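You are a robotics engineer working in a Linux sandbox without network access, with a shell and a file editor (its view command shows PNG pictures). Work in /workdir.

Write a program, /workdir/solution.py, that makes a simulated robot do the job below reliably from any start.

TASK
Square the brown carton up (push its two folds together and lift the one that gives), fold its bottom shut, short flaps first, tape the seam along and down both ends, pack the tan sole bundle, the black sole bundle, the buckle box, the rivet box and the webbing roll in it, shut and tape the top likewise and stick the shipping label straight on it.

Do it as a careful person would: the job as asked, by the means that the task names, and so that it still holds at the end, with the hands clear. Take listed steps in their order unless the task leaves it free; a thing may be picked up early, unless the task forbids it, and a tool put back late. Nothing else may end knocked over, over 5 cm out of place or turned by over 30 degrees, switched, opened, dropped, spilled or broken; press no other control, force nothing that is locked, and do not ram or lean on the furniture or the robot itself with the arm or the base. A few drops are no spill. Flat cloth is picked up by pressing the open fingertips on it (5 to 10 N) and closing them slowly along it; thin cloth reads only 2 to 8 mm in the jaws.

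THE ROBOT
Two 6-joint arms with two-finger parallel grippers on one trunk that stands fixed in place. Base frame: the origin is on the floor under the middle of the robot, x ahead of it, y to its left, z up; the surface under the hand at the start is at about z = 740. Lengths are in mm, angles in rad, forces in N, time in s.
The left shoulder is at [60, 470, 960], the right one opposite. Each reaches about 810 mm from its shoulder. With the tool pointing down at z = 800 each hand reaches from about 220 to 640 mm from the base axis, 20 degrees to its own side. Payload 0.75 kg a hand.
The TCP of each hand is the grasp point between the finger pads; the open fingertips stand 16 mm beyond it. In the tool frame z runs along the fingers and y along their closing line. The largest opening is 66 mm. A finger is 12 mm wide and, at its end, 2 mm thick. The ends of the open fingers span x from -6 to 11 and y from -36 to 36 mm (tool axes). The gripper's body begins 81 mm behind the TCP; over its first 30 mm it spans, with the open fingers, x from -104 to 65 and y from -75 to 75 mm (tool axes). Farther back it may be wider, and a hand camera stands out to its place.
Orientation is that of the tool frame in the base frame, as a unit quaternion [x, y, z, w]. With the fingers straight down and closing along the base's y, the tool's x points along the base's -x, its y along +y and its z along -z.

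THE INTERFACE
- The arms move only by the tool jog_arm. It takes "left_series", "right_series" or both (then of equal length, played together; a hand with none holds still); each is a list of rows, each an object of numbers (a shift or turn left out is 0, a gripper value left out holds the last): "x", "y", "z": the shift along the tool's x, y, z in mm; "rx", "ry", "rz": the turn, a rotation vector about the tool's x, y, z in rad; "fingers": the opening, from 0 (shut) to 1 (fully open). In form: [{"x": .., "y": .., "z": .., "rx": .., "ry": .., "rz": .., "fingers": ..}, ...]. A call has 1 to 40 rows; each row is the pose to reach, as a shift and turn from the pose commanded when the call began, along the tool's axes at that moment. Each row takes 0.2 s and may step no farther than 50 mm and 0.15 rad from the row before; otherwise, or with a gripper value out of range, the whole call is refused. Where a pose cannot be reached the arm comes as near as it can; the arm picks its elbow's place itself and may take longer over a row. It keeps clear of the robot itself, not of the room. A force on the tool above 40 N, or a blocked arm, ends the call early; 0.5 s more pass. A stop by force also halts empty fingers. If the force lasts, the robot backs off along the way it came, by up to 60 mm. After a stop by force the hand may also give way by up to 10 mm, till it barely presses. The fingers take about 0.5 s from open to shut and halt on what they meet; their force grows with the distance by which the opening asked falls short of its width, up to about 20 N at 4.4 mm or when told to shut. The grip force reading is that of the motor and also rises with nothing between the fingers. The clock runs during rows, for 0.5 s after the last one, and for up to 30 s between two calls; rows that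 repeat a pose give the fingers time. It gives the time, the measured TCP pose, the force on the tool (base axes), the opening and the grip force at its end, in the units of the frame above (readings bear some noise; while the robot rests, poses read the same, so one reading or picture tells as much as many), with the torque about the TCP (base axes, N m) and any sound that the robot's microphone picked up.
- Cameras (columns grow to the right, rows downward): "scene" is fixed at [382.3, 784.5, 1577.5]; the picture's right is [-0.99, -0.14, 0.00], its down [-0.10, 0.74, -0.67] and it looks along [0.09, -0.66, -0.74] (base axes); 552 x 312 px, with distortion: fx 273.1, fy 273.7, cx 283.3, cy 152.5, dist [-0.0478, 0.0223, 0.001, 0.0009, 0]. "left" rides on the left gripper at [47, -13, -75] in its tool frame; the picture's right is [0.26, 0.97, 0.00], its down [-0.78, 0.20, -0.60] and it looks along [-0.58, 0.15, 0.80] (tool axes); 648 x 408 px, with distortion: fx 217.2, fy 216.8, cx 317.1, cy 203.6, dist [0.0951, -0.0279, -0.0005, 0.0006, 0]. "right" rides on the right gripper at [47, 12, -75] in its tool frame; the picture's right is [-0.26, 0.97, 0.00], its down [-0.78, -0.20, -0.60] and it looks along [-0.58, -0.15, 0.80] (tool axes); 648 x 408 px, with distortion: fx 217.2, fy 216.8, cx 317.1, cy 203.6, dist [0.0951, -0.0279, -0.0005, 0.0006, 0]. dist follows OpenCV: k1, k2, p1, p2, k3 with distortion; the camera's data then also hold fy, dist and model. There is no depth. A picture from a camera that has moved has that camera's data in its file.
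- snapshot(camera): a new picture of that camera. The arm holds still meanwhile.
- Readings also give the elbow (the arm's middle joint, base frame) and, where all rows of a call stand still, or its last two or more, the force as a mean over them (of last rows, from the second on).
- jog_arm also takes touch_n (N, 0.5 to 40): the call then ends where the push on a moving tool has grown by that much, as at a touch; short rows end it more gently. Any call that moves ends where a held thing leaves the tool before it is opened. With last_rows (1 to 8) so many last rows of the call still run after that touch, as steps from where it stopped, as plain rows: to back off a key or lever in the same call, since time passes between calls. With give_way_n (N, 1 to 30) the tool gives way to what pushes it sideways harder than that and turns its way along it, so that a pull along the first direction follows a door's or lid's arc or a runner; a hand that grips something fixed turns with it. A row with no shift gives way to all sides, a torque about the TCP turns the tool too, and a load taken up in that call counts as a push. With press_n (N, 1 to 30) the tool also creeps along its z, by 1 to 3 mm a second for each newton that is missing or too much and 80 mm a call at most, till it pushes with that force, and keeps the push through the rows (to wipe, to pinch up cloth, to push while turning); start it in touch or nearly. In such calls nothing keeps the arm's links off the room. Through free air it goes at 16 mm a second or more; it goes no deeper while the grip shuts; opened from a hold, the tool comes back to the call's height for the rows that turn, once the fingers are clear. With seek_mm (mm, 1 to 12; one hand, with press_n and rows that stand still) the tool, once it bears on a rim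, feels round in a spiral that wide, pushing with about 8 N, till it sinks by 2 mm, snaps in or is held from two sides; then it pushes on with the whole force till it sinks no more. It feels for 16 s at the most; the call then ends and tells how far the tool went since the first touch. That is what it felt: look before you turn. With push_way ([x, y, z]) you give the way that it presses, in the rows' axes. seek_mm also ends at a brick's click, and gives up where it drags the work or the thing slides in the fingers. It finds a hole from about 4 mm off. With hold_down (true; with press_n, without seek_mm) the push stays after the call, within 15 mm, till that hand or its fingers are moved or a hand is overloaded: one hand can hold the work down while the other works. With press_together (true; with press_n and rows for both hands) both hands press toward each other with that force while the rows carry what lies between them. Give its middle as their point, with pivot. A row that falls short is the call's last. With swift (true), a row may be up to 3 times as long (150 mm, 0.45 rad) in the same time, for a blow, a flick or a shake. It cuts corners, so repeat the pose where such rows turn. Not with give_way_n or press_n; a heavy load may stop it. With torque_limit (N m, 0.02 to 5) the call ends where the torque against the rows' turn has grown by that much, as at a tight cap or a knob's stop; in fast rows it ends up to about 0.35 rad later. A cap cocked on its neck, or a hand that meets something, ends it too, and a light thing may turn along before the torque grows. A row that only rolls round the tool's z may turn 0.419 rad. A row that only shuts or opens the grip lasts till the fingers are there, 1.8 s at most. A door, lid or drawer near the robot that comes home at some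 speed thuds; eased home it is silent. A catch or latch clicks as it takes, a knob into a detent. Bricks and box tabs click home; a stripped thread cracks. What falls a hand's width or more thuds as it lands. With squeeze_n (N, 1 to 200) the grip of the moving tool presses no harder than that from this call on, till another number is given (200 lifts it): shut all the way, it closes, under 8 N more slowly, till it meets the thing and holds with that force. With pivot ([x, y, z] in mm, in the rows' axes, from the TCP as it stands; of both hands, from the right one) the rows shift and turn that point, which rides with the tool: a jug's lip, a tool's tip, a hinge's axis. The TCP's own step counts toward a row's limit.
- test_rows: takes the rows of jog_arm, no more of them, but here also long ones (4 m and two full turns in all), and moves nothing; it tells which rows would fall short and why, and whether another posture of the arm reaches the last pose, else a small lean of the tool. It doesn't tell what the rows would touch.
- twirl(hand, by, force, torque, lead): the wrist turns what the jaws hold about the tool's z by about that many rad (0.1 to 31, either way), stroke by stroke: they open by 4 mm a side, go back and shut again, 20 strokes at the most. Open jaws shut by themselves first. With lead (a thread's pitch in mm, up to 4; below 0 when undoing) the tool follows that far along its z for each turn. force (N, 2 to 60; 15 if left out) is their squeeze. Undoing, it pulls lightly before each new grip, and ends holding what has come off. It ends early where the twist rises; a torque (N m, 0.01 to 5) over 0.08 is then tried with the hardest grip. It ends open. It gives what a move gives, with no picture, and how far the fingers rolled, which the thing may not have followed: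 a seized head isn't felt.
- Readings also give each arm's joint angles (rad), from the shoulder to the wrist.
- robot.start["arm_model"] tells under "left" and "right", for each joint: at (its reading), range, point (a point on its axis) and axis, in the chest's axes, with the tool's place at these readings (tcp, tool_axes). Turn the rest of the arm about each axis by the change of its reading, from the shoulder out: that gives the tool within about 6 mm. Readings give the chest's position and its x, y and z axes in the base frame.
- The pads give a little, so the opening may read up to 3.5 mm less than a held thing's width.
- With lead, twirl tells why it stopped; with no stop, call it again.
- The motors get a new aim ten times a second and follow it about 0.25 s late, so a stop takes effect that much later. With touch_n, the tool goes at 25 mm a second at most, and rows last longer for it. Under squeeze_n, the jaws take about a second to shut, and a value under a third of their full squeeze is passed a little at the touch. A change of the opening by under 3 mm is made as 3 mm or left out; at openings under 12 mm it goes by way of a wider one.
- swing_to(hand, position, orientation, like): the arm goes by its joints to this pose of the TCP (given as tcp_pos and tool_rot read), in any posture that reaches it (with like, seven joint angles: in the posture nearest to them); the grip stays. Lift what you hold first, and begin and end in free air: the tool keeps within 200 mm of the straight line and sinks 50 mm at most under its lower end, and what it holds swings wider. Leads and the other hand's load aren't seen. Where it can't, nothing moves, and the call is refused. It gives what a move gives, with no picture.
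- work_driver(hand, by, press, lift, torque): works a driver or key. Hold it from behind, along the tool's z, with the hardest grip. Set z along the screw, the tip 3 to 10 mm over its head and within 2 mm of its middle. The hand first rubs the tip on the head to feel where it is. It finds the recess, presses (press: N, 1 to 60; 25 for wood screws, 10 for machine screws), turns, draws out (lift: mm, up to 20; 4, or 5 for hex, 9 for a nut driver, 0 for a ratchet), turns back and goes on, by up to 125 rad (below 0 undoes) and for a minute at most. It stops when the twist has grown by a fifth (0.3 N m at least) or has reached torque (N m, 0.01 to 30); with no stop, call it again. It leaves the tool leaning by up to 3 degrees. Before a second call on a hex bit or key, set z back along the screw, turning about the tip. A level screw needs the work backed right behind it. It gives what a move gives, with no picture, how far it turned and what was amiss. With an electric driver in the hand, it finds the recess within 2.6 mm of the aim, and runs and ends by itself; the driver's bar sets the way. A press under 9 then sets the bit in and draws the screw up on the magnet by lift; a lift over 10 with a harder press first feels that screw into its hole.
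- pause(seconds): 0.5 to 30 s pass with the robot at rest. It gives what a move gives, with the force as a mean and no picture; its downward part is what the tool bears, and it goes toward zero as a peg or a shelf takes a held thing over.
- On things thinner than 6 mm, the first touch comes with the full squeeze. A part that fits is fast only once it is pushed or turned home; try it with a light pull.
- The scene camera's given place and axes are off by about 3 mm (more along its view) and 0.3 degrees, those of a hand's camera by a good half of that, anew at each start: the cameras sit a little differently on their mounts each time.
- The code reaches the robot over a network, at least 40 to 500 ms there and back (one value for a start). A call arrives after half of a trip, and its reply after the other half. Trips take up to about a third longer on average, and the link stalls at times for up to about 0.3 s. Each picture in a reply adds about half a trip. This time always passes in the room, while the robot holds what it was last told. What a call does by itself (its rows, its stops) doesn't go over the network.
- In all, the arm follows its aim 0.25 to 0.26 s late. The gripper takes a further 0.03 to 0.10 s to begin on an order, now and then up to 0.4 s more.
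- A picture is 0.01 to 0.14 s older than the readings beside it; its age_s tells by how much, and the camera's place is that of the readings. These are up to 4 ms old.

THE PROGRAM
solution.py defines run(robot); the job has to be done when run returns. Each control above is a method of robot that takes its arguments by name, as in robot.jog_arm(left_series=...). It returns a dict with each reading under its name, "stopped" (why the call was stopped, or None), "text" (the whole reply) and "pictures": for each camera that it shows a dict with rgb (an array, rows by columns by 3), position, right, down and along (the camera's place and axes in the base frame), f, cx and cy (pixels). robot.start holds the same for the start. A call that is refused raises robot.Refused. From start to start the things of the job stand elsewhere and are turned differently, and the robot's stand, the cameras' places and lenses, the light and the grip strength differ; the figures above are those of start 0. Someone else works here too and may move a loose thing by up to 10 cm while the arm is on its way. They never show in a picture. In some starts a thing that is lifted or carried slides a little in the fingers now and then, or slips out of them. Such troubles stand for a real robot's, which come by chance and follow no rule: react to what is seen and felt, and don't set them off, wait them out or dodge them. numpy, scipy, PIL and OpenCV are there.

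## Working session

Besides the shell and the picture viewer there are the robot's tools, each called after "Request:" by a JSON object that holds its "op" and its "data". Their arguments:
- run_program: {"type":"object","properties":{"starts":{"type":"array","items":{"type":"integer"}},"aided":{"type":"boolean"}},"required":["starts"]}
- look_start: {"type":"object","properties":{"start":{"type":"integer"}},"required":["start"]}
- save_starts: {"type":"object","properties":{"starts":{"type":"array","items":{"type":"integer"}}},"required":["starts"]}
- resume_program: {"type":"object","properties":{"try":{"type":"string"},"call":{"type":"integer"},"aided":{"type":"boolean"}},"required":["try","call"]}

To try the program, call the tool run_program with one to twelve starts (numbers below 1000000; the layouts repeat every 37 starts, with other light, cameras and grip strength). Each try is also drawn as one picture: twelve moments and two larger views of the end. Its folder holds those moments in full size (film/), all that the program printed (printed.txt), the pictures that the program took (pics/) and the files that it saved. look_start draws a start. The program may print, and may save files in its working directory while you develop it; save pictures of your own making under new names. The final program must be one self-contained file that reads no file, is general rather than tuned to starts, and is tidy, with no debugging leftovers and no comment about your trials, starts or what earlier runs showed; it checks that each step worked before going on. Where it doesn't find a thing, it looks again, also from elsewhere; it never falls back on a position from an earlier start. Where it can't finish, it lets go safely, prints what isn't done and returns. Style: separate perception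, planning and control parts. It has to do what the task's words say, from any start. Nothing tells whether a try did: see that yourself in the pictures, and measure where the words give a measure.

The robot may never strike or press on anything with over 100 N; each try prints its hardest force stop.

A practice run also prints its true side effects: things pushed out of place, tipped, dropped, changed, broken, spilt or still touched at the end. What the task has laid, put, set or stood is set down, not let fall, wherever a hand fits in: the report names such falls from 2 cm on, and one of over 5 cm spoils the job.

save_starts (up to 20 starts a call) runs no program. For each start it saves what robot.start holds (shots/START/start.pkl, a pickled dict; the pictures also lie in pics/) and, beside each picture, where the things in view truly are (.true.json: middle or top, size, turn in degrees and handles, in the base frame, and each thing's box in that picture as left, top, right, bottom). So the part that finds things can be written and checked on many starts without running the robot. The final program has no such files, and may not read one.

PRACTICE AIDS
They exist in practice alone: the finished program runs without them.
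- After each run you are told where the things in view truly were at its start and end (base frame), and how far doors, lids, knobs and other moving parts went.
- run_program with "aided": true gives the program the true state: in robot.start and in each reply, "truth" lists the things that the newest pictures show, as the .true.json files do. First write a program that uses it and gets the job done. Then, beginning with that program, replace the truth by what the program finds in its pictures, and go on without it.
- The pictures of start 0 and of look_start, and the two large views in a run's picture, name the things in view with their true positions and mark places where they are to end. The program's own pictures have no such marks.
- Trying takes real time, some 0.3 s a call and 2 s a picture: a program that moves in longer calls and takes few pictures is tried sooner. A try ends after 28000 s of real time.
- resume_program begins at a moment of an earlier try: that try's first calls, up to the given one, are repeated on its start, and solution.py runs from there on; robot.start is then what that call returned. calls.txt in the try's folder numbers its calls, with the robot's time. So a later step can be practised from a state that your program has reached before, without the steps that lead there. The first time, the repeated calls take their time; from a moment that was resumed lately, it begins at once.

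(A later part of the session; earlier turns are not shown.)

```bash
cd /workdir && cat src/plan.py
```

```text
# ======================================================================
# Planning: clearances and hand poses
# ======================================================================

def skin(solid, spacing):
    """Points on the edges and diagonals of a convex solid."""
    pairs = [(a, b) for a in range(len(solid)) for b in range(a)]
    return np.concatenate([np.linspace(solid[a], solid[b], int(np.linalg.norm(solid[a] - solid[b]) / spacing) + 2)
                           for a, b in pairs])


FINGER_SKIN = thinned(skin(finger_solids(np.eye(4), 0)[0], 4.0), 5.0)
BODY_SKIN = thinned(np.concatenate([skin(solid, 9.0) for solid in hand_solids(np.eye(4), 0)[2:]]), 10.0)


def hand_points(T, width, tips=0.0):
    """Points all over a hand, leaving out the last `tips` mm of the fingers."""
    finger = FINGER_SKIN[FINGER_SKIN[:, 2] <= TIP - tips] + vec(0, width / 2, 0)
    return place(T, np.concatenate([finger, finger * vec(1, -1, 1), BODY_SKIN]))


def gap(points, boxes, enough=60.0):
    """The least distance from some points to some boxes, up to `enough`; below zero inside."""
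    low, high, least = points.min(axis=0) - enough, points.max(axis=0) + enough, enough
    for box in boxes:
        if np.all(box.max(axis=0) > low) and np.all(box.min(axis=0) < high):
            edges = box[[4, 2, 1]] - box[0]
            size = np.sqrt((edges ** 2).sum(axis=1))
            beyond = np.abs((edges / size[:, None]) @ (points - box.mean(axis=0)).T) - size[:, None] / 2
            least = min(least, (np.sqrt((np.maximum(beyond, 0) ** 2).sum(axis=0)) + np.minimum(beyond.max(axis=0), 0)).min())
    return least


def hand_boxes(T, width):
    """Boxes that enclose a hand."""
    return hand_solids(T, width)[2:] + [block(T, (-12, -width / 2 - 10, -15), (16, width / 2 + 10, TIP)),
                                        block(T, (-16, -width / 2 - 28, -80), (30, width / 2 + 28, -15))]


def ease(side, poses, obstacles, width, tips=0.0, beat=0.0):
    """How comfortably an arm takes these poses in turn: 1 with room to spare, below 0 not at all.

    `obstacles` is a list of boxes, or one such list for each pose.  The search ends once it cannot beat `beat`."""
    least, q = 1.0, None
    for T in poses:
        found = inverse(side, T)
        if not found:
            return -np.inf
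        q = found[0] if q is None else q + wrap(found[0] - q, 2 * np.pi)
        stretch = np.linalg.norm(T[:3, 3] - HAND * T[:3, 2] - shoulder(side))
        least = min(least, (REACH - stretch) / 20, joint_margin(q) / 0.25 - 0.2, q[4] / 0.25 - 0.3)
    for k, T in enumerate(poses):
        if least > beat:
            boxes = obstacles[k] if obstacles and isinstance(obstacles[0], list) else obstacles
            least = min(least, gap(hand_points(T, width, tips), boxes, 12) / 12)
    return least


def best_of(side, options, poses_of, obstacles, width, tips=0.0):
    """The first option whose poses are comfortable, or else the most comfortable one, and its comfort."""
    best, most = None, 0.0
    for option in options:
        comfort = ease(side, poses_of(option), obstacles, width, tips, most)
        if comfort > most:
            best, most = option, comfort
        if most >= 1:
            break
    return best, most


def choose(side, options, poses_of, obstacles, width, tips=0.0, what='do that'):
    best, _ = best_of(side, options, poses_of, obstacles, width, tips)
    expect(best is not None, f'the {side} hand has no room to {what}')
    return best


def choose_hand(options, poses_of, obstacles, width, what):
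    """The hand that is more comfortable with one of its options, and that option."""
    found = {side: best_of(side, options[side], poses_of, obstacles, width) for side in options}
    side = max(found, key=lambda side: found[side][1])
    expect(found[side][0] is not None, f'neither hand has room to {what}')
    return side, found[side][0]


def best_pair(shares, poses_of, obstacles, widths, tips=0.0):
    """An option for each hand such that they also keep clear of each other, and their comfort.

    Each of `shares` gives both hands a list of options; `obstacles` is a list of boxes for each pose."""
    best, most = None, 0.0
    for options, first in ((options, first) for options in shares for first in SIDE):
        one, comfort = best_of(first, options[first], poses_of, obstacles, widths[first], tips)
        if comfort > most:
            both = [boxes + hand_boxes(T, widths[first] + 16) for boxes, T in zip(obstacles, poses_of(one))]
            two, other = best_of(OTHER[first], options[OTHER[first]], poses_of, both, widths[OTHER[first]], tips)
            if min(comfort, other) > most:
                best, most = {first: one, OTHER[first]: two}, min(comfort, other)
        if most >= 0.9:
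            break
    return best, most


def choose_both(shares, poses_of, obstacles, widths, tips=0.0, what='do that'):
    best, _ = best_pair(shares, poses_of, obstacles, widths, tips)
    expect(best is not None, f'the hands have no room to {what}')
    return best


FOREARM_SKIN = thinned(skin(block(np.eye(4), (-32, -48, 0), (32, 48, FOREARM + 30)), 20.0), 25.0)


def home(side):
    """A pose high above the hand's own board, out of the other one's way."""
    return tool((330, 380 * SIDE[side], 1050), (0.1, 0, -1), (-1, 0, 0))


def straight(side, q, T):
    """Joint angles that take the hand straight from q to a pose, or None."""
    start, way = forward(side, q), [q]
    count = int(np.linalg.norm(T[:3, 3] - start[:3, 3]) / 15) + 1
    for k in range(1, count + 1):
        after = nearest_posture(side, between(start, T, k / count), way[-1])
        if after is None or joint_margin(after) < 0.05 or np.abs(after - way[-1]).max() > 0.4:
            return None
        way.append(after)
    return way


# Straight ways out of a tight place: back along the fingers, up, and towards the shoulder.
EXITS = ((0, 0, 0), (0, 45, 0), (45, 0, 0), (0, 100, 0), (100, 0, 0), (50, 100, 0), (0, 70, 70), (0, 170, 0), (0, 170, 90),
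         (0, 20, 110), (0, 260, 60))


def route(side, start, end, shapes, obstacles, room=24.0, swerves=(0,)):
    """Joint angles along a clear way between two postures: a straight way out, and the rest.

    `shapes` are the points that ride with the tool at the start and at the end."""
    def clearance(q, shape):
        _, fore, _, hand = chain(side, q)
        return min(gap(place(hand, shape), obstacles, room), gap(place(fore, FOREARM_SKIN), obstacles, room))

    def exits(q, shape):
        T, least = forward(side, q), min(clearance(q, shape), 12) - 3
        inward = unit((shoulder(side) - T[:3, 3]) * (1, 1, 0))
        ways = [straight(side, q, shift(*(place(rz(swerve), inward) * near + vec(0, 0, up))) @ T @ shift(z=-back))
                for back, up, near in EXITS for swerve in (swerves if near else (0,))]
        ways = [(way, clearance(way[-1], either)) for way in ways if way and all(clearance(q, shape) >= least for q in way[::2])]
        return [(way, margin) for way, margin in ways if margin >= least]

    def sweep(a, b):
        return np.abs(a - b) @ vec(450, 450, 400, 150, 220, 90)

    def clear(a, b, at_a, at_b):
        length = sweep(a, b)
        shares = np.linspace(0, 1, int(length / 25) + 2)
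        return all(clearance(a + (b - a) * s, either) >= min(room, at_a + 0.1 * s * length, at_b + 0.1 * (1 - s) * length) - 3
                   for s in shares[np.argsort(np.arange(len(shares)) % 4, kind='stable')])

    def cost(plan):
        out, via, back, at_a, at_b = plan
        stops = [start, out[-1], *via, back[-1], end]
        return sum(map(sweep, stops, stops[1:])) + 25 * (2 * room - at_a - at_b)

    if clearance(end, shapes[1]) < 0:
        raise Trouble(f'the {side} hand has no room at {np.round(forward(side, end)[:3, 3])}')
    either = thinned(np.concatenate(shapes), 12.0)
    vias = [[], [posture(side, home(side))], [posture(side, shift(-40, -SIDE[side] * 130, 90) @ home(side))]]
    outs, backs, tried = exits(start, shapes[0]), exits(end, shapes[1]), {}
    plans = [(out, via, back, at_a, at_b) for out, at_a in outs for back, at_b in backs for via in vias]
    for out, via, back, at_a, at_b in sorted(plans, key=cost):
        stops, margins = [out[-1], *via, back[-1]], [at_a, *[room] * len(via), at_b]
        for leg in zip(stops, stops[1:], margins, margins[1:]):
            key = np.r_[leg[0], leg[1]].tobytes()
            tried[key] = tried[key] if key in tried else clear(*leg)
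            if not tried[key]:
                break
        else:
            across = [q for a, b in zip(stops, stops[1:]) for q in np.linspace(a, b, int(sweep(a, b) / 15) + 2)[1:]]
            return out, out[-1:] + across + back[-2::-1]
    if len(swerves) == 1:
        return route(side, start, end, shapes, obstacles, 16.0, (0, 45, -45, 90, -90))
    raise Trouble(f'the {side} hand finds no clear way to {np.round(forward(side, end)[:3, 3])}')


def leaning(side, x, y, z, tilt, towards, yaw):
    """A pose of the left hand, or its mirror image for the right one; at yaw 0 the camera is on the robot's side."""
    s = SIDE[side]
    return tool((x, s * y, z), (sin(tilt) * cos(towards), s * sin(tilt) * sin(towards), -cos(tilt)), (-cos(yaw), -s * sin(yaw), 0))


def lookout(side, target, distance, elevation, azimuth, obstacles, load=()):
    """A pose whose camera sees a target over the fingers from about that way; the azimuth is mirrored for the right hand."""
    s = SIDE[side]
    sight = inv(tool((47, -13 * s, -75), (-0.32, 0.08 * s, 1), (1, 0, 0), 0))
    options = [tool(target + distance * way, -way, -vec(cos(roll), s * sin(roll), 0), 0) @ sight
               for up, aside in ((0, 0), (0, 20), (0, -20), (12, 0), (12, 40), (-12, 20), (12, -40), (25, 60), (-25, 60))
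               for way in [vec(cos(elevation + up) * cos(azimuth + aside), s * cos(elevation + up) * sin(azimuth + aside),
                               sin(elevation + up))]
               for roll in (0, 45, -45, 90, -90, 135, -135)]
    options = [T for T in options if not load or gap(place(T, np.concatenate([skin(box, 30.0) for box in load])), obstacles) > 25]
    return choose(side, options, lambda T: [T, T @ shift(z=25)], obstacles, 66, what='look from')


DOWN = tool((0, 0, 0), (0, 0, -1), (-1, 0, 0))


def pointings(tilts):
    """Ways to point the fingers down, the more upright ones first, as poses with the fingertips at the origin."""
    return [rz(towards) @ ry(-tilt) @ rz(roll) @ DOWN
            for tilt in tilts for towards in range(0, 360, 30) for roll in range(0, 360, 45)]


def touching(pointing, point, normal, off=0.0, finger=0.0):
    """A pointing, moved so that the fingertip at the tool's y = `finger` stands `off` before a point of a surface.

    The normal points into the surface."""
    corners = place(pointing, [(x, finger + y, TIP) for x in (-6, 11) for y in ((0, 2 * np.sign(finger)) if finger else (-2, 2))])
    depth = corners @ normal
    leading = np.average(corners, axis=0, weights=np.exp(depth / 2))
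    return shift(*(point - leading - normal * (depth.max() - leading @ normal + off))) @ pointing


def pressing(carton, name, angle, pointing, way=1, along=0.0, radius=60.0, off=0.0, width=0.0):
    """A hand that pushes on a flap's outer face (way 1) or inner face (-1), and the direction of that push.

    A shut hand pushes with its fingertips, an open one straddles the flap and pushes with one pad."""
    F, T = carton.crease(name) @ ry(angle), rz(carton.yaw) @ pointing
    normal, point = way * F[:3, 0], place(F, (-way * CARD / 2, along, radius))
    if not width:
        return touching(T, point, normal, off), normal
    sign = way * np.sign(T[:3, 1] @ carton.crease(name)[:3, 0])
    T, facing = touching(T, point, normal, 0, -sign * width / 2), sign * T[:3, 1]
    past_edge = (place(T, (0, -sign * width / 2, TIP)) - point - (FLAP - radius) * F[:3, 2]) @ facing
    return shift(*(-facing * max(past_edge, 0) - normal * off)) @ T, normal


def astride(tilts=(30, 45, 15), rolls=(0, 15, -15, 30, -30)):
    """Pointings that close across the seam and lean along it."""
    return [rx(roll) @ ry(way * tilt) @ tool((0, 0, 0), (0, 0, -1), (camera, 0, 0))
            for roll in rolls for tilt in tilts for way in (1, -1) for camera in (1, -1)]


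DIAGONAL = np.degrees(np.arctan2(WIDTH + 2 * CARD, LENGTH + 2 * CARD))


def straddle(side, shear, tilt, camera, swivel, off=0.0):
    """An open hand with a pad on either side of an upright corner, in a frame whose x runs along the carton's diagonal."""
    corner = (LENGTH / 2 + CARD + WIDTH / 2 * cos(shear), WIDTH / 2 + CARD, 0)
    wall = 2 * (DIAGONAL + swivel)
    return (rz(90 + 90 * SIDE[side] - DIAGONAL) @ shift(*np.negative(corner)) @ rz(DIAGONAL + swivel)
            @ shift(33 * sin(wall) - off - max(11 * camera * sin(tilt), -6 * camera * sin(tilt)), 33 * cos(wall))
            @ ry(tilt) @ tool((0, 0, 0), (1, 0, 0), (0, 0, camera)))


def flipping(carton, stage, option, off=0.0):
    """A hand on its corner while the carton's diagonal has a pose and the carton is rolled about it."""
    (diagonal, roll), (side, way, camera, tilts, swivel) = stage, option
    return diagonal @ rx(way * roll) @ straddle(side, carton.shear, np.interp(roll, (0, 180), tilts), camera, swivel, off)


def plan_flip(bench, carton, goal):
    """The stages of turning the carton over, an option for each hand, and their comfort."""
    start = carton.rim @ shift(z=-63) @ rz(DIAGONAL)
    end = level(goal.x, goal.y, goal.yaw - DIAGONAL, TABLE_Z + 63 + CARD / 2)
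    high = [level(*A[:2, 3], heading(A), 935) for A in (start, end)]
    stages = ([(between(start, high[0], share, 0), 0) for share in (0, 0.5)]
              + [(between(*high, k ** 2 / 36, 0), 30 * k) for k in range(7)]
              + [(between(high[1], end, share, 0), 180) for share in (0.25, 0.5, 1)])
    body = [place(inv(start), plate) for plate in carton.solids()]
    shares = [{side: [(side, way, camera, tilts, swivel) for swivel in (0, -8, 8) for camera in (1, -1)
                      for tilts in ((25, -35), (15, -40), (35, -40), (35, -30))] for side in SIDE} for way in (1, -1)]
    obstacles = [bench.obstacles('carton') + [place(A @ rx(roll), plate) for plate in body] * (roll % 180 == 0)
                 for A, roll in stages]
    return stages, *best_pair(shares, lambda option: [flipping(carton, stage, option, 18) for stage in stages], obstacles,
                              dict.fromkeys(SIDE, 66))


def hook(side, point, tilt, swivel=0.0, lean=0.0, width=66.0):
    """In the carton's frame: the hand whose outer finger lays its pad's edge against the fold on that side."""
    s = SIDE[side]
    T = rx(-s * lean) @ rz(s * swivel) @ tool((0, 0, 0), (0, -s * sin(tilt), -cos(tilt)), (-1, 0, 0))
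    return shift(*point) @ T @ shift(y=-s * width / 2)


def edge_hook(side, flat, turn, along, lean, off=0.0):
    """A hook on one of the flat carton's edges: a fold at turn 0, the flaps' ends at 90."""
    T = ry(lean) @ hook(side, (0, 0, 0), 11)
    lowest = place(T, [(x, SIDE[side] * 33, TIP) for x in (-6, 11)])[:, 2].min()
    half = FLAT_SIZE[turn % 180 == 0] / 2
    height = 7 if turn % 180 == 0 and SIDE[side] * cos(turn) < 0 else 2.5
    return flat.frame @ shift(y=-WIDTH / 2) @ rz(turn) @ shift(along, SIDE[side] * (half + off), height - lowest) @ T


def opening_stage(C, shear, heights, slide, back_off=-1.5):
    """Both hooks for a tube opened to `shear`, slid to the right by `slide` times its shrinking, and the diagonal."""
    y = -slide * WIDTH * (1 - cos(shear))
    swivel, lean = np.interp(shear, (10, 16), (0, -90)), np.interp(shear, (12, 40, 90), (0, 5, 50))
    left = hook('left', (-10, y + LENGTH / 2 + CARD * sin(shear) - 6 * sin(swivel) * cos(lean) + back_off,
                         heights[0] + 4 * sin(lean)), 15, swivel, lean)
    right = hook('right', (-10, y - LENGTH / 2 - WIDTH * cos(shear) - back_off,
                           heights[1] + WIDTH * (sin(shear) - sin(2)) - np.interp(shear, (20, 70), (0, 10))),
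                 np.interp(shear, (20, 70), (15, 25)))
    return C @ left, C @ right, C[:3, :3] @ unit((0, LENGTH + WIDTH * cos(shear), -WIDTH * sin(shear)))


def notch(C, shear, lean):
    """The right hook in the fold that it has lifted; it may lean along that fold to reach further."""
    lean = np.interp(shear, (82, 100), (0, lean))
    return (C @ shift(-10, -LENGTH / 2 - WIDTH * cos(shear), CARD + WIDTH * sin(shear) + 7 * sin(lean)) @ ry(-lean)
            @ hook('right', (0, 0, 0), np.interp(shear, (96, 134), (20, 35))))


def towards_end(carton, name, end):
    """The sign of the way along a flap's crease that leads to the named wall."""
    return np.sign(place(inv(carton.crease(name)), carton.crease(end)[:3, 3])[1])


def flap_grips(carton, name, end, along, radius, tilts):
    """Poses, in a long flap's own frame, that pinch it towards one end and lean that way."""
    way = towards_end(carton, name, end)
    return [tool((0, way * along, radius), (0, -way * sin(tilt), -cos(tilt)), (0, way * camera, 0))
            for tilt in tilts for camera in (1, -1)]


def on_flap(carton, name, grip, angle=None):
    """The hand's pose for a grip on a flap that stands at an angle, or as it is."""
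    return carton.crease(name) @ ry(carton.flaps[name] if angle is None else angle) @ grip


def wedge(carton, across, tilt, camera, height):
    """An open hand in the gap between the short flaps, closing along the seam."""
    return carton.rim @ shift(0, across, height) @ rx(-tilt) @ tool((0, 0, 0), (0, 0, -1), (0, camera, 0))


LONG_FLAP = {'left': 'back', 'right': 'front'}


def plan_long_flaps(bench, way):
    """How to fold the long flaps and carry the carton by them along a way.

    Gives the hand that begins, both grips, the flaps' angles while carrying, and how the other hand holds the short flaps."""
    carton, goal = bench.carton, way[-1]

    def held(side, grip, angle):
        name = LONG_FLAP[side]
        return ([on_flap(carton, name, grip) @ shift(z=-55)]
                + [on_flap(carton, name, grip, passed) for passed in np.linspace(carton.flaps[name], angle, 4)]
                + [on_flap(stage, name, grip, angle) for stage in way]
                + [on_flap(goal, name, grip, 70), on_flap(goal, name, grip, 46) @ shift(z=-40)])

    def plan(first):
        angles = {'left': max(48, carton.flaps['back']), 'right': 68 if first == 'right' else max(15, carton.flaps['front'])}
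        found = {side: best_of(side, flap_grips(carton, name, side, 76, 46, (55, 50, 45, 60, 40, 35)),
                               lambda grip: held(side, grip, angles[side]), bench.obstacles('carton'), 30)
                 for side, name in LONG_FLAP.items()}
        grips, comfort = {side: found[side][0] for side in SIDE}, min(found[side][1] for side in SIDE)
        if not comfort or carton.flaps[LONG_FLAP[first]] > 25:
            return (first, grips, angles, None), 2 * comfort
        boxes = (bench.obstacles(*SHORT) + carton.changed({LONG_FLAP[first]: 45}).solids(SHORT)
                 + hand_boxes(on_flap(carton, LONG_FLAP[first], grips[first], 45), 0))
        wedging, room = best_of(OTHER[first], [(SIDE[first] * across, tilt, camera) for tilt in (0, 7, 14, 21)
                                               for across in (12, 0, 24, -12, -24) for camera in (1, -1)],
                                lambda option: [wedge(carton, *option, height) for height in (-12, 40, 70)], boxes, 56)
        return (first, grips, angles, wedging), min(comfort, room)

    best, comfort = max(map(plan, SIDE), key=lambda found: found[1])
    expect(comfort > 0, 'the hands have no room to fold the long flaps')
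    return best


def carried(start, goal, share, sideways=None):
    """The carton part of the way to another place, turning about its middle; the way along y may have its own share."""
    x, y, _ = start.middle + vec(share, share if sideways is None else sideways, 0) * (goal.middle - start.middle)
    return start.placed(x, y, start.yaw + share * wrap(goal.yaw - start.yaw))


def sliding_way(start, goal):
    """Stages of the flat carton that keep it away from the goods on its right for as long as possible."""
    early = goal.middle[1] > start.middle[1]
    return [carried(start, goal, share, np.clip(6 * share - (0 if early else 5), 0, 1))
            for share in (0, 0.08, 0.17, 0.33, 0.5, 0.67, 0.83, 0.92, 1)]


def free_place(bench, carton, spot, room=8.0):
    """The carton as near to a spot (x, y, yaw) as the table's edge and the other things allow."""
    others = [board_solid(side, T) for side, T in bench.boards.items()] + bench.things(*bench.packed)
    shape = np.concatenate([skin(plate, 25.0) for plate in carton.placed(0, 0, spot[2]).solids()])
    shape = thinned(shape[shape[:, 2] < LABEL_Z], 10.0)
    for x, y in sorted(patch(spot, 130, 5.0).reshape(-1, 2), key=lambda place: np.hypot(*(place - spot[:2]))):
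        if x > bench.edge[0, 3] + (110 if isinstance(carton, Tube) else 66) and gap(shape + (x, y, 0), others) > room:
            return carton.placed(x, y, spot[2])
    raise Trouble('there is no room for the carton on the table')


def hook_room(bench, flat):
    """How much room the things on the boards leave for the hooks at both folds of the flat carton."""
    hooks = opening_stage(flat.frame, flat.shear, (2, 8.5), 0, 0)[:2]
    return min(gap(hand_points(T, 66), bench.things()) for T in hooks)


def opening_place(bench, flat):
    """Where the flat carton is to be shifted next on its way to a place where it can be opened and taken up."""
    if abs(flat.yaw) > 25:
        return free_place(bench, flat, (400, flat.middle[1], np.sign(flat.yaw) * max(12, abs(flat.yaw) - 60)), 2)
    middle = np.mean([T[1, 3] for T in bench.boards.values()])
    return max((free_place(bench, flat, (455, middle + aside, 0), 2) for aside in range(-45, 20, 8)),
               key=lambda there: min(hook_room(bench, there), 16) - abs(there.middle[1] - flat.middle[1]) / 50)


def folding_place(bench, carton):
    """A place where one of the hands reaches well over the carton's middle."""
    there = free_place(bench, carton, (380, -45, 88))
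    return there if there.y < -15 else free_place(bench, carton, (380, 45, 88))


def taping_place(bench, carton):
    return free_place(bench, carton.changed(dict.fromkeys(WALLS, 60.0)), (385, -18, 45))


ROLLER = 12.0
GUN_GRIP = tool((-172, 33, -12), (sin(35), 0, -cos(35)), (1, 0, 0))


def gun_at(along, height, lean):
    """In the rim's frame: the gun with its roller there and its handle leaning forward."""
    return shift(along, 0, height) @ ry(lean) @ frame(np.column_stack([(0, 0, -1), (-1, 0, 0), (0, 1, 0)]), 0)


def steadying(carton):
    """Ways for the right hand to lean on the front flap, clear of the seam."""
    return [carton.rim @ tool((-20, -62, 3), (sin(25), sin(35), -cos(42)), (1, 0, 0)) @ rz(turn) for turn in (0, 180, 90, -90)]


GRIP_DEPTH = 13.0

# The soles lie crosswise at the ends and the boxes between them, which leaves room to bend the short flaps well in.
# Along and across the seam, height above the floor, height of letting go, and rolls of the hand to choose from.
SLOTS = {'tan sole bundle': (61, 0, 0, 0, (16, 19, 13)), 'black sole bundle': (-58, 0, 0, 0, (-16, -19, -13, -10)),
         'buckle box': (0, -34, 0, 6, (0,)), 'rivet box': (0, 42, 0, 8, (0,)), 'webbing roll': (0, -20, 36, 1, (0,))}


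def slot(carton, name):
    along, across, height, _, _ = SLOTS[name]
    return level(carton.x, carton.y, carton.yaw, TABLE_Z + 2 * CARD) @ level(along, across, -90, height)


def way_in(carton, name, grip, turn, roll, pitch):
    """The hand's way down into the carton with one of the goods, which it holds with `grip` in that thing's frame."""
    (length, width, _), goal = GOODS[name], slot(carton, name)
    lift = max(SLOTS[name][3], abs(sin(roll)) * width / 2 + abs(sin(pitch)) * length / 2)
    put = shift(z=lift) @ goal @ rx(roll) @ ry(pitch) @ rz(-turn) @ grip
    inward = shift(*(carton.rim[:3, 3] - goal[:3, 3]) * (0.2, 0.2, 0))
    return [inward @ shift(z=140) @ put, inward @ shift(z=55) @ put, shift(z=15) @ put, put]


def attitudes(name):
    """The turns, rolls and pitches with which one of the goods may be set down."""
    length, width, _ = GOODS[name]
    return [(turn, roll, pitch) for pitch in (0, 12, 22)[:3 if length < 100 else 1] for roll in SLOTS[name][4]
            for turn in ((0, 180) if length > width else range(0, 360, 30))]


def packing_grip(bench, name, carton):
    """How to take one of the goods with room both where it lies and in the carton, and the comfort of that.

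    The way is told by how the jaws will cant the thing, and by the grip in the thing's frame."""
    def poses(option):
        attitude, cant, grip = option
        take = bench.places[name] @ cant @ grip
        return [take, shift(z=50) @ take, *way_in(carton, name, grip, *attitude)[2::-1]]

    options = [(attitude, shift(z=20 * abs(sin(cant))) @ rx(cant),
                rz(attitude[0]) @ shift(off_middle, 0, GOODS[name][2] - GRIP_DEPTH) @ ry(-lean) @ DOWN)
               for cant in (0, 9, -9) for off_middle in (0, 10, -10)[:1 if cant else 3] for lean in (0, 7, -7, 15, 22, 29, 36)
               for attitude in attitudes(name)]
    option, comfort = best_of('right', sorted(options, key=lambda option: option[0][2]), poses,
                              bench.obstacles(name, 'carton') + carton.solids(), GOODS[name][1] + 8, 8)
    return option and option[1:], comfort


def packing_place(bench):
    """A place for the carton at which both soles can be taken up beside it and set down in it."""
    splayed = Carton(0, 0, 0, legs=False, flaps={'front': -41, 'back': -41})
    best, most = free_place(bench, splayed, (380, -45, 90)), 0.0
    for x in (380, 355, 335, 315):
        nearest = free_place(bench, splayed, (x, -45, 90))
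        for there in (nearest.changed(y=nearest.y + aside) for aside in (0, 10, 20, 30) if most < 0.4):
            comfort = min([packing_grip(bench, name, there)[1] for name in bench.places if 'sole' in name], default=1)
            best, most = max((best, most), (there, comfort), key=lambda found: found[1])
    return best.changed(dict.fromkeys(WALLS, 0.0))


def packing_way(bench, name, grip):
    ways = [way_in(bench.carton, name, grip, *attitude) for attitude in attitudes(name)]
    return choose('right', ways, lambda way: way[2::-1], bench.obstacles(), GOODS[name][1] + 8, 8, f'put the {name} in')


LABEL_GRIP = shift(13 - LABEL_SIZE[0] / 2) @ rz(-35) @ ry(12) @ tool((0, 0, 0), (1, 0, 0), (0, 1, 0))
LABEL_ACROSS = 41.0


def label_at(carton, along, height, pitch):
    """The hand that holds the label with its gripped end there, in the rim's frame."""
    return carton.rim @ shift(along, LABEL_ACROSS, height) @ ry(pitch) @ shift(LABEL_SIZE[0] / 2) @ LABEL_GRIP
```

```bash
cd /workdir && cat src/control.py src/dev.py
```

```text
# ======================================================================
# Control: soft arms made to follow poses
# ======================================================================

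FRICTION_BAND = vec(0.005, 0.010, 0.008, 0.003, 0.0023, 0.005)
SAG = np.array([[0, 0, 0, 0], [0.0165, 0.010, 0.0024, 0], [0, 0.0098, 0.0022, 0],
                [0, 0, 0.009, 0], [0, 0, 0.005, 0], [0, 0, 0, 0]])
COMPLIANCE = vec(0.0105, 0.0035, 0.003, 0.022, 0.0125, 0.012)
LOADS = {'gun': (4.0, (-130, 45, 0)), 'label': (0.0, (0, 0, 0))}
ROW_TIME, ROW_SHIFT, ROW_TURN, LONGEST_SHIFT, LONGEST_TURN = 0.2, 32.0, 0.10, 46.0, 0.14


def in_steps(ways, step, turn, least=1, about=TIP):
    """Equally long lists of poses, filled in alike so that no step is longer than given."""
    filled = {side: way[:1] for side, way in ways.items()}
    for k in range(len(next(iter(ways.values()))) - 1):
        gaps = np.array([as_six(inv(way[k]) @ way[k + 1]) for way in ways.values()])
        count = max(least, int(np.ceil(max(np.linalg.norm(gaps[:, :3], axis=1).max() / step,
                                           np.linalg.norm(gaps[:, 3:], axis=1).max() / turn))))
        for side, way in ways.items():
            filled[side] += [between(way[k], way[k + 1], i / count, about) for i in range(1, count + 1)]
    return filled


def row(change, fingers):
    values = dict(zip(('x', 'y', 'z', 'rx', 'ry', 'rz'), as_six(change).tolist()))
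    return values if fingers is None else {**values, 'fingers': float(np.clip(fingers / 66.0, 0, 1))}


class Arm:
    """One arm: turns wanted tool poses into commands that allow for sag and joint friction."""

    def __init__(self, side, reading):
        self.side = side
        self.offset = np.zeros(6)
        self.bias = np.zeros(6)
        self.way = np.zeros(6)
        self.push = np.zeros(3)
        self.goal = None
        self.carry()
        self.read(reading)
        self.rejoin()

    def read(self, reading):
        self.q = np.delete(reading[self.side + '_joint angles'], 2)
        self.force = np.array(reading[self.side + '_wrist_force'])
        self.width = reading[self.side + '_grip_width']

    def sag(self, q):
        """How far the joints yield to gravity, to the load and to the push that the hand is to give."""
        axes, points, links = joint_axes(self.side, q)
        torque = (np.cross(axes, place(links[3], self.push_at) - points) @ self.push
                  + np.cross(axes, place(links[3], self.weight_at) - points)[:, 2] * self.weight) / 1000
        return (SAG * gravity_levers(self.side, q)).sum(1) - COMPLIANCE * torque

    @property
    def pose(self):
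        """Where the tool is believed to be."""
        return forward(self.side, self.q + self.offset)

    @property
    def lag(self):
        """How far the fingertips are from where they were sent."""
        return tip_of(self.pose) - tip_of(self.goal)

    def boxes(self):
        """Boxes round the arm and what it holds."""
        return (hand_boxes(self.pose, self.width) + limb_solids(self.side, self.q)[:2]
                + [place(self.pose, box) for box in self.load])

    def carry(self, name=None, held=np.eye(4)):
        """Tell what the hand has taken where it is now, and that thing's pose in the tool's frame."""
        self.holds, self.held, self.taken_at = name, held, self.goal
        self.weight, middle = LOADS.get(name, (1.5 * bool(name), (0, 0, 18)))
        self.weight_at, self.push_at = place(held, middle), held[:3, 3] if name == 'gun' else vec(0, 0, TIP)

    @property
    def load(self):
        return boxes_of(self.holds, self.held) if self.holds else []

    def rejoin(self, command=None):
        """Take the present place as the goal, as after a stop."""
        self.goal, self.q_goal = self.pose, self.q.copy()
        self.command = forward(self.side, self.aim(self.q)) if command is None else command
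        self.push = np.zeros(3)

    def aim(self, q):
        """The joint command that brings the readings to q."""
        return q - self.sag(q) + FRICTION_BAND * self.way + self.bias

    def postures(self, poses):
        """The joint readings to aim for along a list of poses."""
        q, found = self.q_goal + self.offset, []
        for T in poses:
            after = nearest_posture(self.side, T, q)
            if after is None or joint_margin(after) < 0.03 or np.abs(after - q).max() > 0.9:
                raise Trouble(f'the {self.side} arm cannot reach {np.round(T[:3, 3])}')
            q = after
            found.append(q - self.offset)
        return found

    def commands(self, poses, pushes):
        """The poses to command, beginning with the present command, for the hand to pass through these."""
        found = [self.command]
        for T, q, self.push in zip(poses, self.postures(poses), pushes):
            self.way = np.clip(self.way + (q - self.q_goal) / 0.0015, -1, 1)
            self.goal, self.q_goal, self.command = T, q, forward(self.side, self.aim(q))
            found.append(self.command)
        return found

    def correct(self, offset, base):
        """From now on take the joints to stand this much beyond their readings, and the shoulder to be at `base`."""
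        self.command = base @ inv(STANDS[self.side]) @ self.command
        self.offset, STANDS[self.side] = offset, base
        self.goal = forward(self.side, self.q_goal + offset)

    def learn(self, gain):
        """Fold the error left after a move through free air into later commands."""
        self.bias += gain * np.clip(self.q_goal - self.q, -0.05, 0.05) * (np.abs(self.way) == 1)
        self.q_goal = self.q.copy()


class Rig:
    """Both arms and the cameras."""

    def __init__(self, robot):
        self.robot = robot
        self.arms = {side: Arm(side, robot.start) for side in SIDE}
        self.eyes = Eyes(self.arms)
        self.reply = robot.start
        self.bench = None
        self.set_down, self.again = {}, False

    def take(self, reply):
        self.reply = reply
        for arm in self.arms.values():
            arm.read(reply)

    def look(self, camera):
        return self.eyes.view(camera, self.robot.snapshot(camera=camera)['pictures'][camera])

    def calibrate(self, views, things, reaches):
        """Fit the errors of the arms and cameras to views of some things; returns the poses of those."""
        things = self.eyes.calibrate(views, things, reaches)
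        for side, arm in self.arms.items():
            error = self.eyes.errors[side]
            arm.correct(np.radians(error[Eyes.JOINTS]), stand(side, error[Eyes.STAND]))
        return things

    def play(self, tracks, fingers=None, push=None, **options):
        """Run equally long lists of poses, one row each.

        `push` gives, for a hand, the force that it is to exert by the last row, or one for each row."""
        fingers = fingers if isinstance(fingers, dict) else dict.fromkeys(tracks, fingers)
        for side, track in tracks.items():
            self.arms[side].postures(track)
        ways = {}
        for side, track in tracks.items():
            arm = self.arms[side]
            wanted = np.array((push or {}).get(side, arm.push), float)
            ways[side] = arm.commands(track, wanted if wanted.ndim == 2 else np.linspace(arm.push, wanted, len(track) + 1)[1:])
        ways = in_steps(ways, LONGEST_SHIFT, LONGEST_TURN, about=0)
        for first in range(0, len(next(iter(ways.values()))) - 1, 40):
            series = {side + '_series': [row(inv(way[first]) @ T, fingers.get(side)) for T in way[first + 1:first + 41]]
                      for side, way in ways.items()}
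            try:
                self.take(self.robot.jog_arm(**series, **options))
            except self.robot.Refused as refusal:
                for side, way in ways.items():
                    self.arms[side].rejoin(way[first])
                raise Trouble(f'a move was refused: {refusal}')
            stopped = self.reply['stopped'] or ('short of its goal' if 'out of reach' in self.reply['text'] else None)
            if stopped:
                for side in tracks:
                    arm = self.arms[side]
                    arm.rejoin(forward(side, arm.q) if 'now the measured one' in self.reply['text'] else None)
                raise Trouble(f'a move was stopped: {stopped}')

    def move(self, left=None, right=None, speed=160.0, free=False, fingers=None, rows=1, push=None, **options):
        """Go through waypoints with one hand or both in step; `free` says that nothing is touched at the end."""
        ways = {side: way if isinstance(way, list) else [way]
                for side, way in (('left', left), ('right', right)) if way is not None}
        count = max(len(way) for way in ways.values())
        ways = {side: [self.arms[side].goal] + way + way[-1:] * (count - len(way)) for side, way in ways.items()}
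        step = min(ROW_SHIFT, speed * ROW_TIME)
        change = max([np.linalg.norm(force - self.arms[side].push) for side, force in (push or {}).items()], default=0)
        ways = in_steps(ways, step, min(ROW_TURN, step / 100), max(rows, int(change / count / 3) + 1))
        self.play({side: way[1:] for side, way in ways.items()}, fingers, push, **options)
        for side in ways if free else ():
            self.arms[side].learn(0.7)

    def go(self, side, way, **options):
        self.move(**{side: way}, **options)

    def travel(self, side, T, fingers=None):
        """Go round all that is known to a pose in free air."""
        arm, other = self.arms[side], self.arms[OTHER[side]]
        widths = arm.width, arm.width if fingers is None else fingers
        shapes = [thinned(np.concatenate([hand_points(np.eye(4), width)] + [skin(box, 12.0) for box in arm.load]), 12.0)
                  for width in widths]
        out, rest = route(side, arm.q_goal + arm.offset, posture(side, T), shapes, self.bench.obstacles() + other.boxes())
        if abs(widths[0] - widths[1]) > 4 and len(out) > 2:
            self.follow(side, out)
            self.follow(side, rest, fingers)
        else:
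            self.follow(side, out + rest[1:], fingers)
        arm.learn(0.7)

    def follow(self, side, way, fingers=None):
        """Pass through postures at an even pace."""
        poses = [forward(side, q) for q in way]
        steps = np.array([as_six(inv(A) @ B) for A, B in zip(poses, poses[1:])])
        rows = np.r_[0, np.cumsum(np.maximum(np.linalg.norm(steps[:, :3], axis=1) / ROW_SHIFT,
                                             np.linalg.norm(steps[:, 3:], axis=1) / ROW_TURN))]
        times = np.linspace(0, rows[-1], int(rows[-1]) + 2)[1:]
        track = [forward(side, q) for q in np.column_stack([np.interp(times, rows, joint) for joint in np.transpose(way)])]
        self.play({side: track}, fingers, {side: np.zeros((len(track), 3))})

    def settle(self, *sides):
        """Work off the remaining error of hands that hang free."""
        for _ in range(3):
            late = [side for side in sides if np.linalg.norm(self.arms[side].lag) > 1.5]
            if not late:
                break
            self.move(**{side: self.arms[side].goal for side in late}, free=True)

    def rehearse(self, starts, ends, tolerance=1.0, speed=25.0):
        """Repeat a short approach through free air, correcting it each time, until it ends at the right height."""
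        for _ in range(5):
            self.move(**{side: [starts[side], ends[side]] for side in ends}, speed=speed)
            if all(abs(self.arms[side].lag[2]) < tolerance for side in ends):
                break
            for side in ends:
                self.arms[side].learn(0.9)

    def wait(self, seconds):
        self.take(self.robot.pause(seconds=seconds))

    def grip(self, squeeze=200.0, **widths):
        """Open or shut hands and wait until the fingers have come to rest."""
        for _ in range(4):
            before = {side: self.arms[side].width for side in widths}
            self.take(self.robot.jog_arm(**{side + '_series': [row(np.eye(4), width)] * 2 for side, width in widths.items()},
                                         squeeze_n=squeeze))
            if all(min(abs(self.arms[side].width - value) for value in (before[side], widths[side] or -9)) < 1.5 for side in widths):
                break


import pickle, os, sys, time, traceback
from copy import deepcopy
np.set_printoptions(precision=1, suppress=True, linewidth=250)
RESUME, MOCK, AID, UNTIL, main = None, False, False, 99, None
T0 = time.time()
def log(*a):
    line = f'{spy.n:4d} {spy.t:4.0f}s {(time.time() - T0) / 60:4.1f}m ' + ' '.join(map(str, a))
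    if MOCK == 2: print(line)
    open('log.txt', 'a').write(line + '\n')
def say(*a):
    log(*a)
    if MOCK != 2: print(spy.n, *a)
class Spy:
    """dev proxy: counts calls, logs replies and state"""
    def __init__(s, robot):
        s.r = robot; s.Refused = robot.Refused; s.start = robot.start; s.n = 0; s.t = 0; s.truth = {}; s.log = []; s.rig = None; s.now = {}; s.tag = ''; s.shear = 2.0; s.inhand = {}
    def see(s, r, name):
        s.now = {t['name']: t for t in r.get('truth', [])}; s.t = r.get('t', s.t)
        held = [{'gun': 'red tape gun', 'label': 'shipping label'}.get(a.holds, a.holds) for a in s.rig.arms.values()] if s.rig else []
        for n, t in s.now.items():
            if n in s.truth and n not in held and not n.startswith('brown') and 'centre' in t and not (s.rig.bench and n in s.rig.bench.packed):
                d = np.subtract(t['centre'], s.truth[n]['centre'])
                if np.linalg.norm(d) > 4: log('   MOVED', n, d, t['centre'], t['yaw'], t['tilt'])
        for h, a in s.rig.arms.items() if s.rig and 'left_joint angles' in r else ():
            t = s.now.get({'gun': 'red tape gun'}.get(a.holds, a.holds))
            if not a.holds: s.inhand.pop(h, None)
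            elif t:
                U = inv(forward(h, np.delete(r[h + '_joint angles'], 2) + a.offset)); p = place(U, t['centre'])
                if h not in s.inhand or np.linalg.norm(p - s.inhand[h]) > 5 and not a.push.any(): log('   INHAND', a.holds, (p - place(a.held, (-141, 50, 0) if a.holds == 'gun' else (0, 0, GOODS[a.holds][2] / 2))).round(), 'tilt', t['tilt'], 'w', r[h + '_grip_width']); s.inhand[h] = p
        s.truth.update(s.now)
        if MOCK: return
        pics = r.get('pictures', {})
        for c, p in pics.items(): cv2.imwrite(f'p{s.n:03d}_{c}.png', np.ascontiguousarray(p['rgb'][:, :, ::-1]))
        e = {k: v for k, v in r.items() if k != 'pictures'}
        e['cams'] = {c: {k: v for k, v in p.items() if k != 'rgb'} for c, p in pics.items()}
        s.log.append(dict(n=s.n, name=name, tag=s.tag, reply=e, state=state() if s.rig and (pics or name != 'snapshot') else None))
        extra = [l for l in r.get('text', '').split('\n') if not l.startswith(('t:', 'left_', 'right_', 'chest', 'left joints', 'right joints', 'taken'))]
        extra = [l for l in extra if l and not (l.startswith('stops so far') and not r['stopped'])]
        if extra and name != 'start': log('   !!', ' / '.join(extra)[:230])
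    def __getattr__(s, name):
        def call(**kw):
            r = getattr(s.r, name)(**kw); s.n += 1; s.see(r, name); return r
        return call
def plain(c): return (type(c).__name__, c.x, c.y, c.yaw, c.shear, c.legs, dict(c.flaps))
def unplain(p): return globals()[p[0]](*p[1:])
def state():
    b = g.bench and dict(g.bench.__dict__, views=None, seen_at=None, carton=plain(g.bench.carton), last_seen=plain(g.bench.last_seen))
    return deepcopy(dict(bench=b, arms={h: a.__dict__ for h, a in g.arms.items()}, eyes={k: v for k, v in g.eyes.__dict__.items() if k != 'arms'}, stands=STANDS))
def restore(g, st):
    for h, d in st['arms'].items(): g.arms[h].__dict__.update(deepcopy(d))
    g.eyes.__dict__.update(st['eyes']); STANDS.update(st['stands'])
    if st['bench']:
        g.bench = object.__new__(Bench); g.bench.__dict__.update(deepcopy(st['bench']), carton=unplain(st['bench']['carton']), last_seen=unplain(st['bench']['last_seen']))
def mark(name):
    if not MOCK: pickle.dump(dict(n=spy.n, state=state(), truth=spy.truth, step=spy.step), open(f'mark_{name}.pkl', 'wb')); pickle.dump(spy.log, open('log.pkl', 'wb'))
def show(*sides, tag=''):
    log(tag, *[f'{h[0]} tip{tip_of(a.pose).round().astype(int)} lag{a.lag.round().astype(int)} F{a.force.round().astype(int)} w{a.width:.0f}' for h in sides for a in [g.arms[h]]])
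def ang(T=None):
    for n, t in (spy.now if T is None else T).items():
        if n.endswith(('left wall', 'right wall')): return t['now']
        if n.endswith('back wall'): return 180 - t['now']
    return -1
def tcarton(T=None):
    """true carton frame from truth entries"""
    T = spy.now if T is None else T
    a = ang(T)
    if a < 0: a = spy.shear
    spy.shear = a
    fl = {(n.split()[3], n.split()[2]): t['now'] for n, t in T.items() if n.endswith('flap')}
    pl = carton_plates(a, fl); A, B, U, V = [], [], [], []
    ys = dict(front=(0, 1, 0), left=(0, -cos(a), sin(a)), back=(0, -1, 0), right=(0, cos(a), -sin(a)))
    for n, t in T.items():
        w = n.split()
        if n == 'brown carton': A.append(pl['front'].mean(0)); B.append(t['centre'])
        elif n.endswith('wall') and w[0] == 'brown': A.append(pl[w[2]].mean(0)); B.append(t['centre']); U.append((-1, 0, 0)); V.append(t['axis'])
        elif n.endswith('flap'): A.append(pl[w[3], w[2]].mean(0)); B.append(t['centre']); U.append(vec(*ys[w[2]]) * (1 if w[3] == 'bottom' else -1)); V.append(t['axis'])
    if len(A) < 2: return None
    A, B = np.array(A), np.array(B, float)
    M = (B - B.mean(0)).T @ (A - A.mean(0)) + 3000 * np.array(V).T @ np.array(U)
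    u, _, vt = np.linalg.svd(M); Rm = u @ np.diag([1, 1, np.linalg.det(u @ vt)]) @ vt
    return frame(Rm, B.mean(0) - Rm @ A.mean(0))
def tbox(T=None):
    """carton from truth"""
    C = tcarton(T)
    if C is None: return None
    a = spy.shear; m = place(C, tube_middle(a)); up = 'bottom' if C[2, 0] < 0 else 'top'
    if abs(C[2, 0]) < 0.7: c = Tube(*C[:2, 3], heading(C), a); c.tilt = np.degrees(np.arccos(min(1, C[2, 2]))); c.up = C[2, 3] - 740; return c
    fl = {n.split()[2]: t['now'] for n, t in spy.truth.items() if n.endswith(up + ' flap')}
    yaw = np.degrees(np.arctan2(C[1, 1], C[0, 1])); fl = {**dict.fromkeys(WALLS, 0.0), **fl}
    if up == 'top': fl = dict(fl, front=fl['back'], back=fl['front']); a = 180 - a
    if abs(wrap(yaw - 70)) > 90: yaw = wrap(yaw + 180); fl = dict(front=fl['back'], back=fl['front'], left=fl['right'], right=fl['left'])
    c = Carton(m[0], m[1], yaw, a, up == 'bottom', fl); c.tilt = np.degrees(np.arccos(min(1, abs(C[2, 0])))); c.up = m[2] - c.middle[2]; return c
def tell(c):
    if c is None: return '-'
    return (f"{'T' if isinstance(c, Tube) else 'L' if c.legs else 'U'} {c.x:.0f},{c.y:.0f} h{c.yaw:.1f} sh{c.shear:.0f} " + ('' if isinstance(c, Tube) else ' '.join(f'{k[0]}{c.flaps[k]:.0f}' for k in WALLS))
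            + (f' tilt{c.tilt:.0f} up{c.up:.0f}' if hasattr(c, 'tilt') and (c.tilt > 1.5 or abs(c.up) > 2) else ''))
def tthing(n, T=None):
    t = (spy.truth if T is None else T).get({'gun': 'red tape gun', 'label': 'shipping label'}.get(n, n))
    if t is None: return None
    if n == 'gun': return level(*t['centre'][:2], t['yaw'], 778) @ shift(141, -50, 0)
    return level(*t['centre'][:2], t['yaw'] + 90, t['centre'][2] - (GOODS[n][2] / 2 if n in GOODS else 0))
def off(n, A):
    B = tthing(n)
    if A is None or B is None: return 'none' if A is None else f'{A[:3, 3].round()} {heading(A):.0f}'
    at = (-141, 50, 0) if n == 'gun' else (0, 0, 0)
    return np.r_[place(A, at) - place(B, at), 0 if 'roll' in n else wrap(heading(A) - heading(B), 180)].round().astype(int).tolist()
def pg():
    """believed and true roller place in the rim frame"""
    L, b = g.arms['left'], g.bench.carton
    U = L.pose @ L.held; t = spy.now.get('red tape gun'); B = inv(b.rim) @ U
    s = f'   roller {B[:3,3].round()} lean {np.degrees(np.arctan2(-B[0,0],-B[2,0])):.0f} lag{(inv(b.rim)[:3,:3]@(U[:3,3]-(L.goal@L.held)[:3,3])).round()} F{(inv(b.rim)[:3,:3]@L.force).round()} w{L.width:.1f}'
    c = tbox()
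    if t and c:
        c0, h = (place(inv(c.rim), p) for p in (t['centre'], t['handles'][0])); d = h - c0; l = np.degrees(np.arctan2(d[0], d[2]) - np.arctan2(18, 93))
        s += f" TRUE {(c0-gun_at(0,0,l)[:3,:3]@(-141,50,0)).round()} lean {l:.0f} {tell(c)}"
    log(s)
def wrapped(name, before=None, after=None, owner=None):
    f = getattr(owner, name) if owner else globals()[name]
    def w(*a, **k):
        if before: before(*a, **k)
        r = f(*a, **k)
        if after:
            r2 = after(r, *a, **k); r = r if r2 is None else r2
        return r
    setattr(owner, name, w) if owner else globals().__setitem__(name, w)
def instrument():
    for n in ('shift_flat open_tube stand_carton bend fold_short_flap fold_long_flaps flip pick_up put_back put_in peel_label lay_label wipe_label recover look_for').split():
        def before(rig, *a, n=n, **k):
            spy.tag = n; mark(f'{spy.n}'); log('>', n, *[x if isinstance(x, (str, tuple)) else tell(x) for x in a if isinstance(x, (str, tuple, Carton))])
        wrapped(n, before, lambda r, *a, **k: None if MOCK else log('  done', tell(tbox())))
    wrapped('plan_flip', None, lambda r, b, c, goal: log('   flip to', tell(goal), r[1], f'{r[2]:.2f}'))
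    wrapped('choose_hand', None, lambda r, o, poses, obst, w, what: log('   grip', r[0], r[1][1][:3, 2].round(2), r[1][1][:3, 3].round(), r[1][1][:3, 0].round(1), f'ease {ease(r[0], poses(r[1]), obst, w):.2f}'))
    wrapped('choose', None, lambda r, *a, **k: log('   lean', r) if k.get('what') == 'bend the tube' else None)
    wrapped('plan_long_flaps', None, lambda r, *a: log('   longs', r[0], [round(np.degrees(np.arcsin(abs(G[1, 2])))) for G in r[1].values()], r[3]))
    for n in ('choose_both',):
        wrapped(n, None, lambda r, *a, **k: log('   chose', str(r if isinstance(r, dict) else r[0])[:110]) if 'array' not in str(r if isinstance(r, dict) else r[0]) else None)
    if MOCK: return
    def found(r, views, expected):
        t = tbox(); log(f'  SEEN {tell(r[0])} ({r[1]:.2f}) TRUE {tell(t)}')
        if t and AID:
            c = r[0]; e = [np.hypot(c.x - t.x, c.y - t.y) / 8, abs(wrap(c.yaw - t.yaw)) / 4, abs(c.shear - t.shear) / 8] + [abs(c.flaps[k] - t.flaps[k]) / 8 for k in LONG] + [(c.flaps[k] > 50) != (t.flaps[k] > 50) for k in SHORT]
            if max(e) >= 1 or r[1] <= 0.55 or type(c) != type(t) or c.legs != t.legs: say('AIDED carton'); return t, 1.0
    wrapped('find_carton', None, found)
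    def refined(r, views, n, T, *a):
        log('  refine', n, off(n, r), 'from', off(n, T))
    wrapped('refine', None, refined)
    wrapped('card_share', None, lambda r, view, c: log(f'   share {view.camera} {r:.2f}', tell(tbox()) if view.camera == 'scene' else ''))
    wrapped('tape_contrasts', None, lambda r, *a: log('   tape', ' '.join(f'{v:.1f}' for v in r)))
    wrapped('roll', None, lambda *a, **k: pg(), Taping)
    wrapped('grip', None, lambda r, rig, *a, **k: show(*[h for h in SIDE if h in k], tag='   grip'), Rig)
    wrapped('wait', None, lambda r, rig, *a: show(*SIDE, tag='   held ' + tell(tbox())), Rig)
    def calibrated(r, rig, *a):
        t = tbox(spy.truth); F = r['flat'] @ shift(y=80)
        log('  cal', *[f'{n[:5]}{off(n, T)}' for n, T in r.items() if n in BELONGS['left'] + BELONGS['right']], f'flat {F[:2,3]} {heading(F):.1f} TRUE {tell(t)} edge {r["edge"][0,3]:.0f}')
    wrapped('calibrate', None, calibrated, Rig)
def run(robot):
    global g, spy
    spy = Spy(robot); g = Rig(spy); spy.step = 0; spy.see(robot.start, 'start'); spy.rig = g; instrument()
    if RESUME:
        m = pickle.load(open(f'/workdir/runs/{RESUME[0]}/mark_{RESUME[1]}.pkl', 'rb'))
        restore(g, m['state']); spy.n, spy.step, spy.truth = m['n'], m['step'], dict(m['truth'], **({} if MOCK else spy.truth))
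        if 'left_joint angles' not in g.reply: g.reply = dict(g.reply, t=-1)
    if MOCK: robot.adopt(g)
    try:
        if main: return main()
        for spy.step in range(spy.step, min(UNTIL, len(STEPS))):
            what, step = STEPS[spy.step]; log('==', spy.step, what); mark(f's{spy.step}')
            def logged(rig):
                try: step(rig)
                except Trouble as e:
                    log('TROUBLE', e, [f.name for f in traceback.extract_tb(sys.exc_info()[2]) if f.name not in ('w', 'logged', 'expect')]); print(spy.n, end=' '); raise
            if not carry_out(g, logged, 1 if MOCK else 4): say('GAVE UP', what); break
        else: say('finished')
        if g.bench and UNTIL > 20: carry_out(g, clear_hands)
    except Trouble as e: say('TROUBLE', e)
    finally:
        log('end'); mark('end')
def why(side, poses, obstacles, width, tips=0):
    for k, T in enumerate(poses):
        f = inverse(side, T); st = np.linalg.norm(T[:3, 3] - HAND * T[:3, 2] - shoulder(side))
        boxes = obstacles[k] if isinstance(obstacles[0], list) else obstacles; P = hand_points(T, width, tips)
        gs = [gap(P, [b]) for b in boxes]; j = int(np.argmin(gs)); i = int(np.argmin([gap(p[None], [boxes[j]]) for p in P]))
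        print(f'  {side[0]}{k} st{st:.0f}', np.degrees(f[0]).round() if f else None, f'gap {gs[j]:.0f} box{j}', boxes[j].mean(0).round(), 'hand pt', place(inv(T), P[i]).round())
def explain():
    """print why the options of the last failed choice fail"""
    f = best_of; fails = []
    def w(side, options, poses_of, obstacles, width, tips=0.0):
        r = f(side, options, poses_of, obstacles, width, tips)
        if r[0] is None:
            o = max(options, key=lambda o: ease(side, poses_of(o), obstacles, width, tips, -9))
            fails.append((spy.n, ease(side, poses_of(o), obstacles, width, tips, -9), str(o)[:60].replace('\n', ''), side, poses_of(o), obstacles, width, tips))
        return r
    globals()['best_of'] = w
    def tell_why(*a):
        for side in SIDE:
            last = [x for x in fails if x[0] == fails[-1][0] and x[3] == side]
            if last: x = max(last, key=lambda x: x[1]); print(' option', x[2]); why(*x[3:])
    wrapped('recover', tell_why)
```

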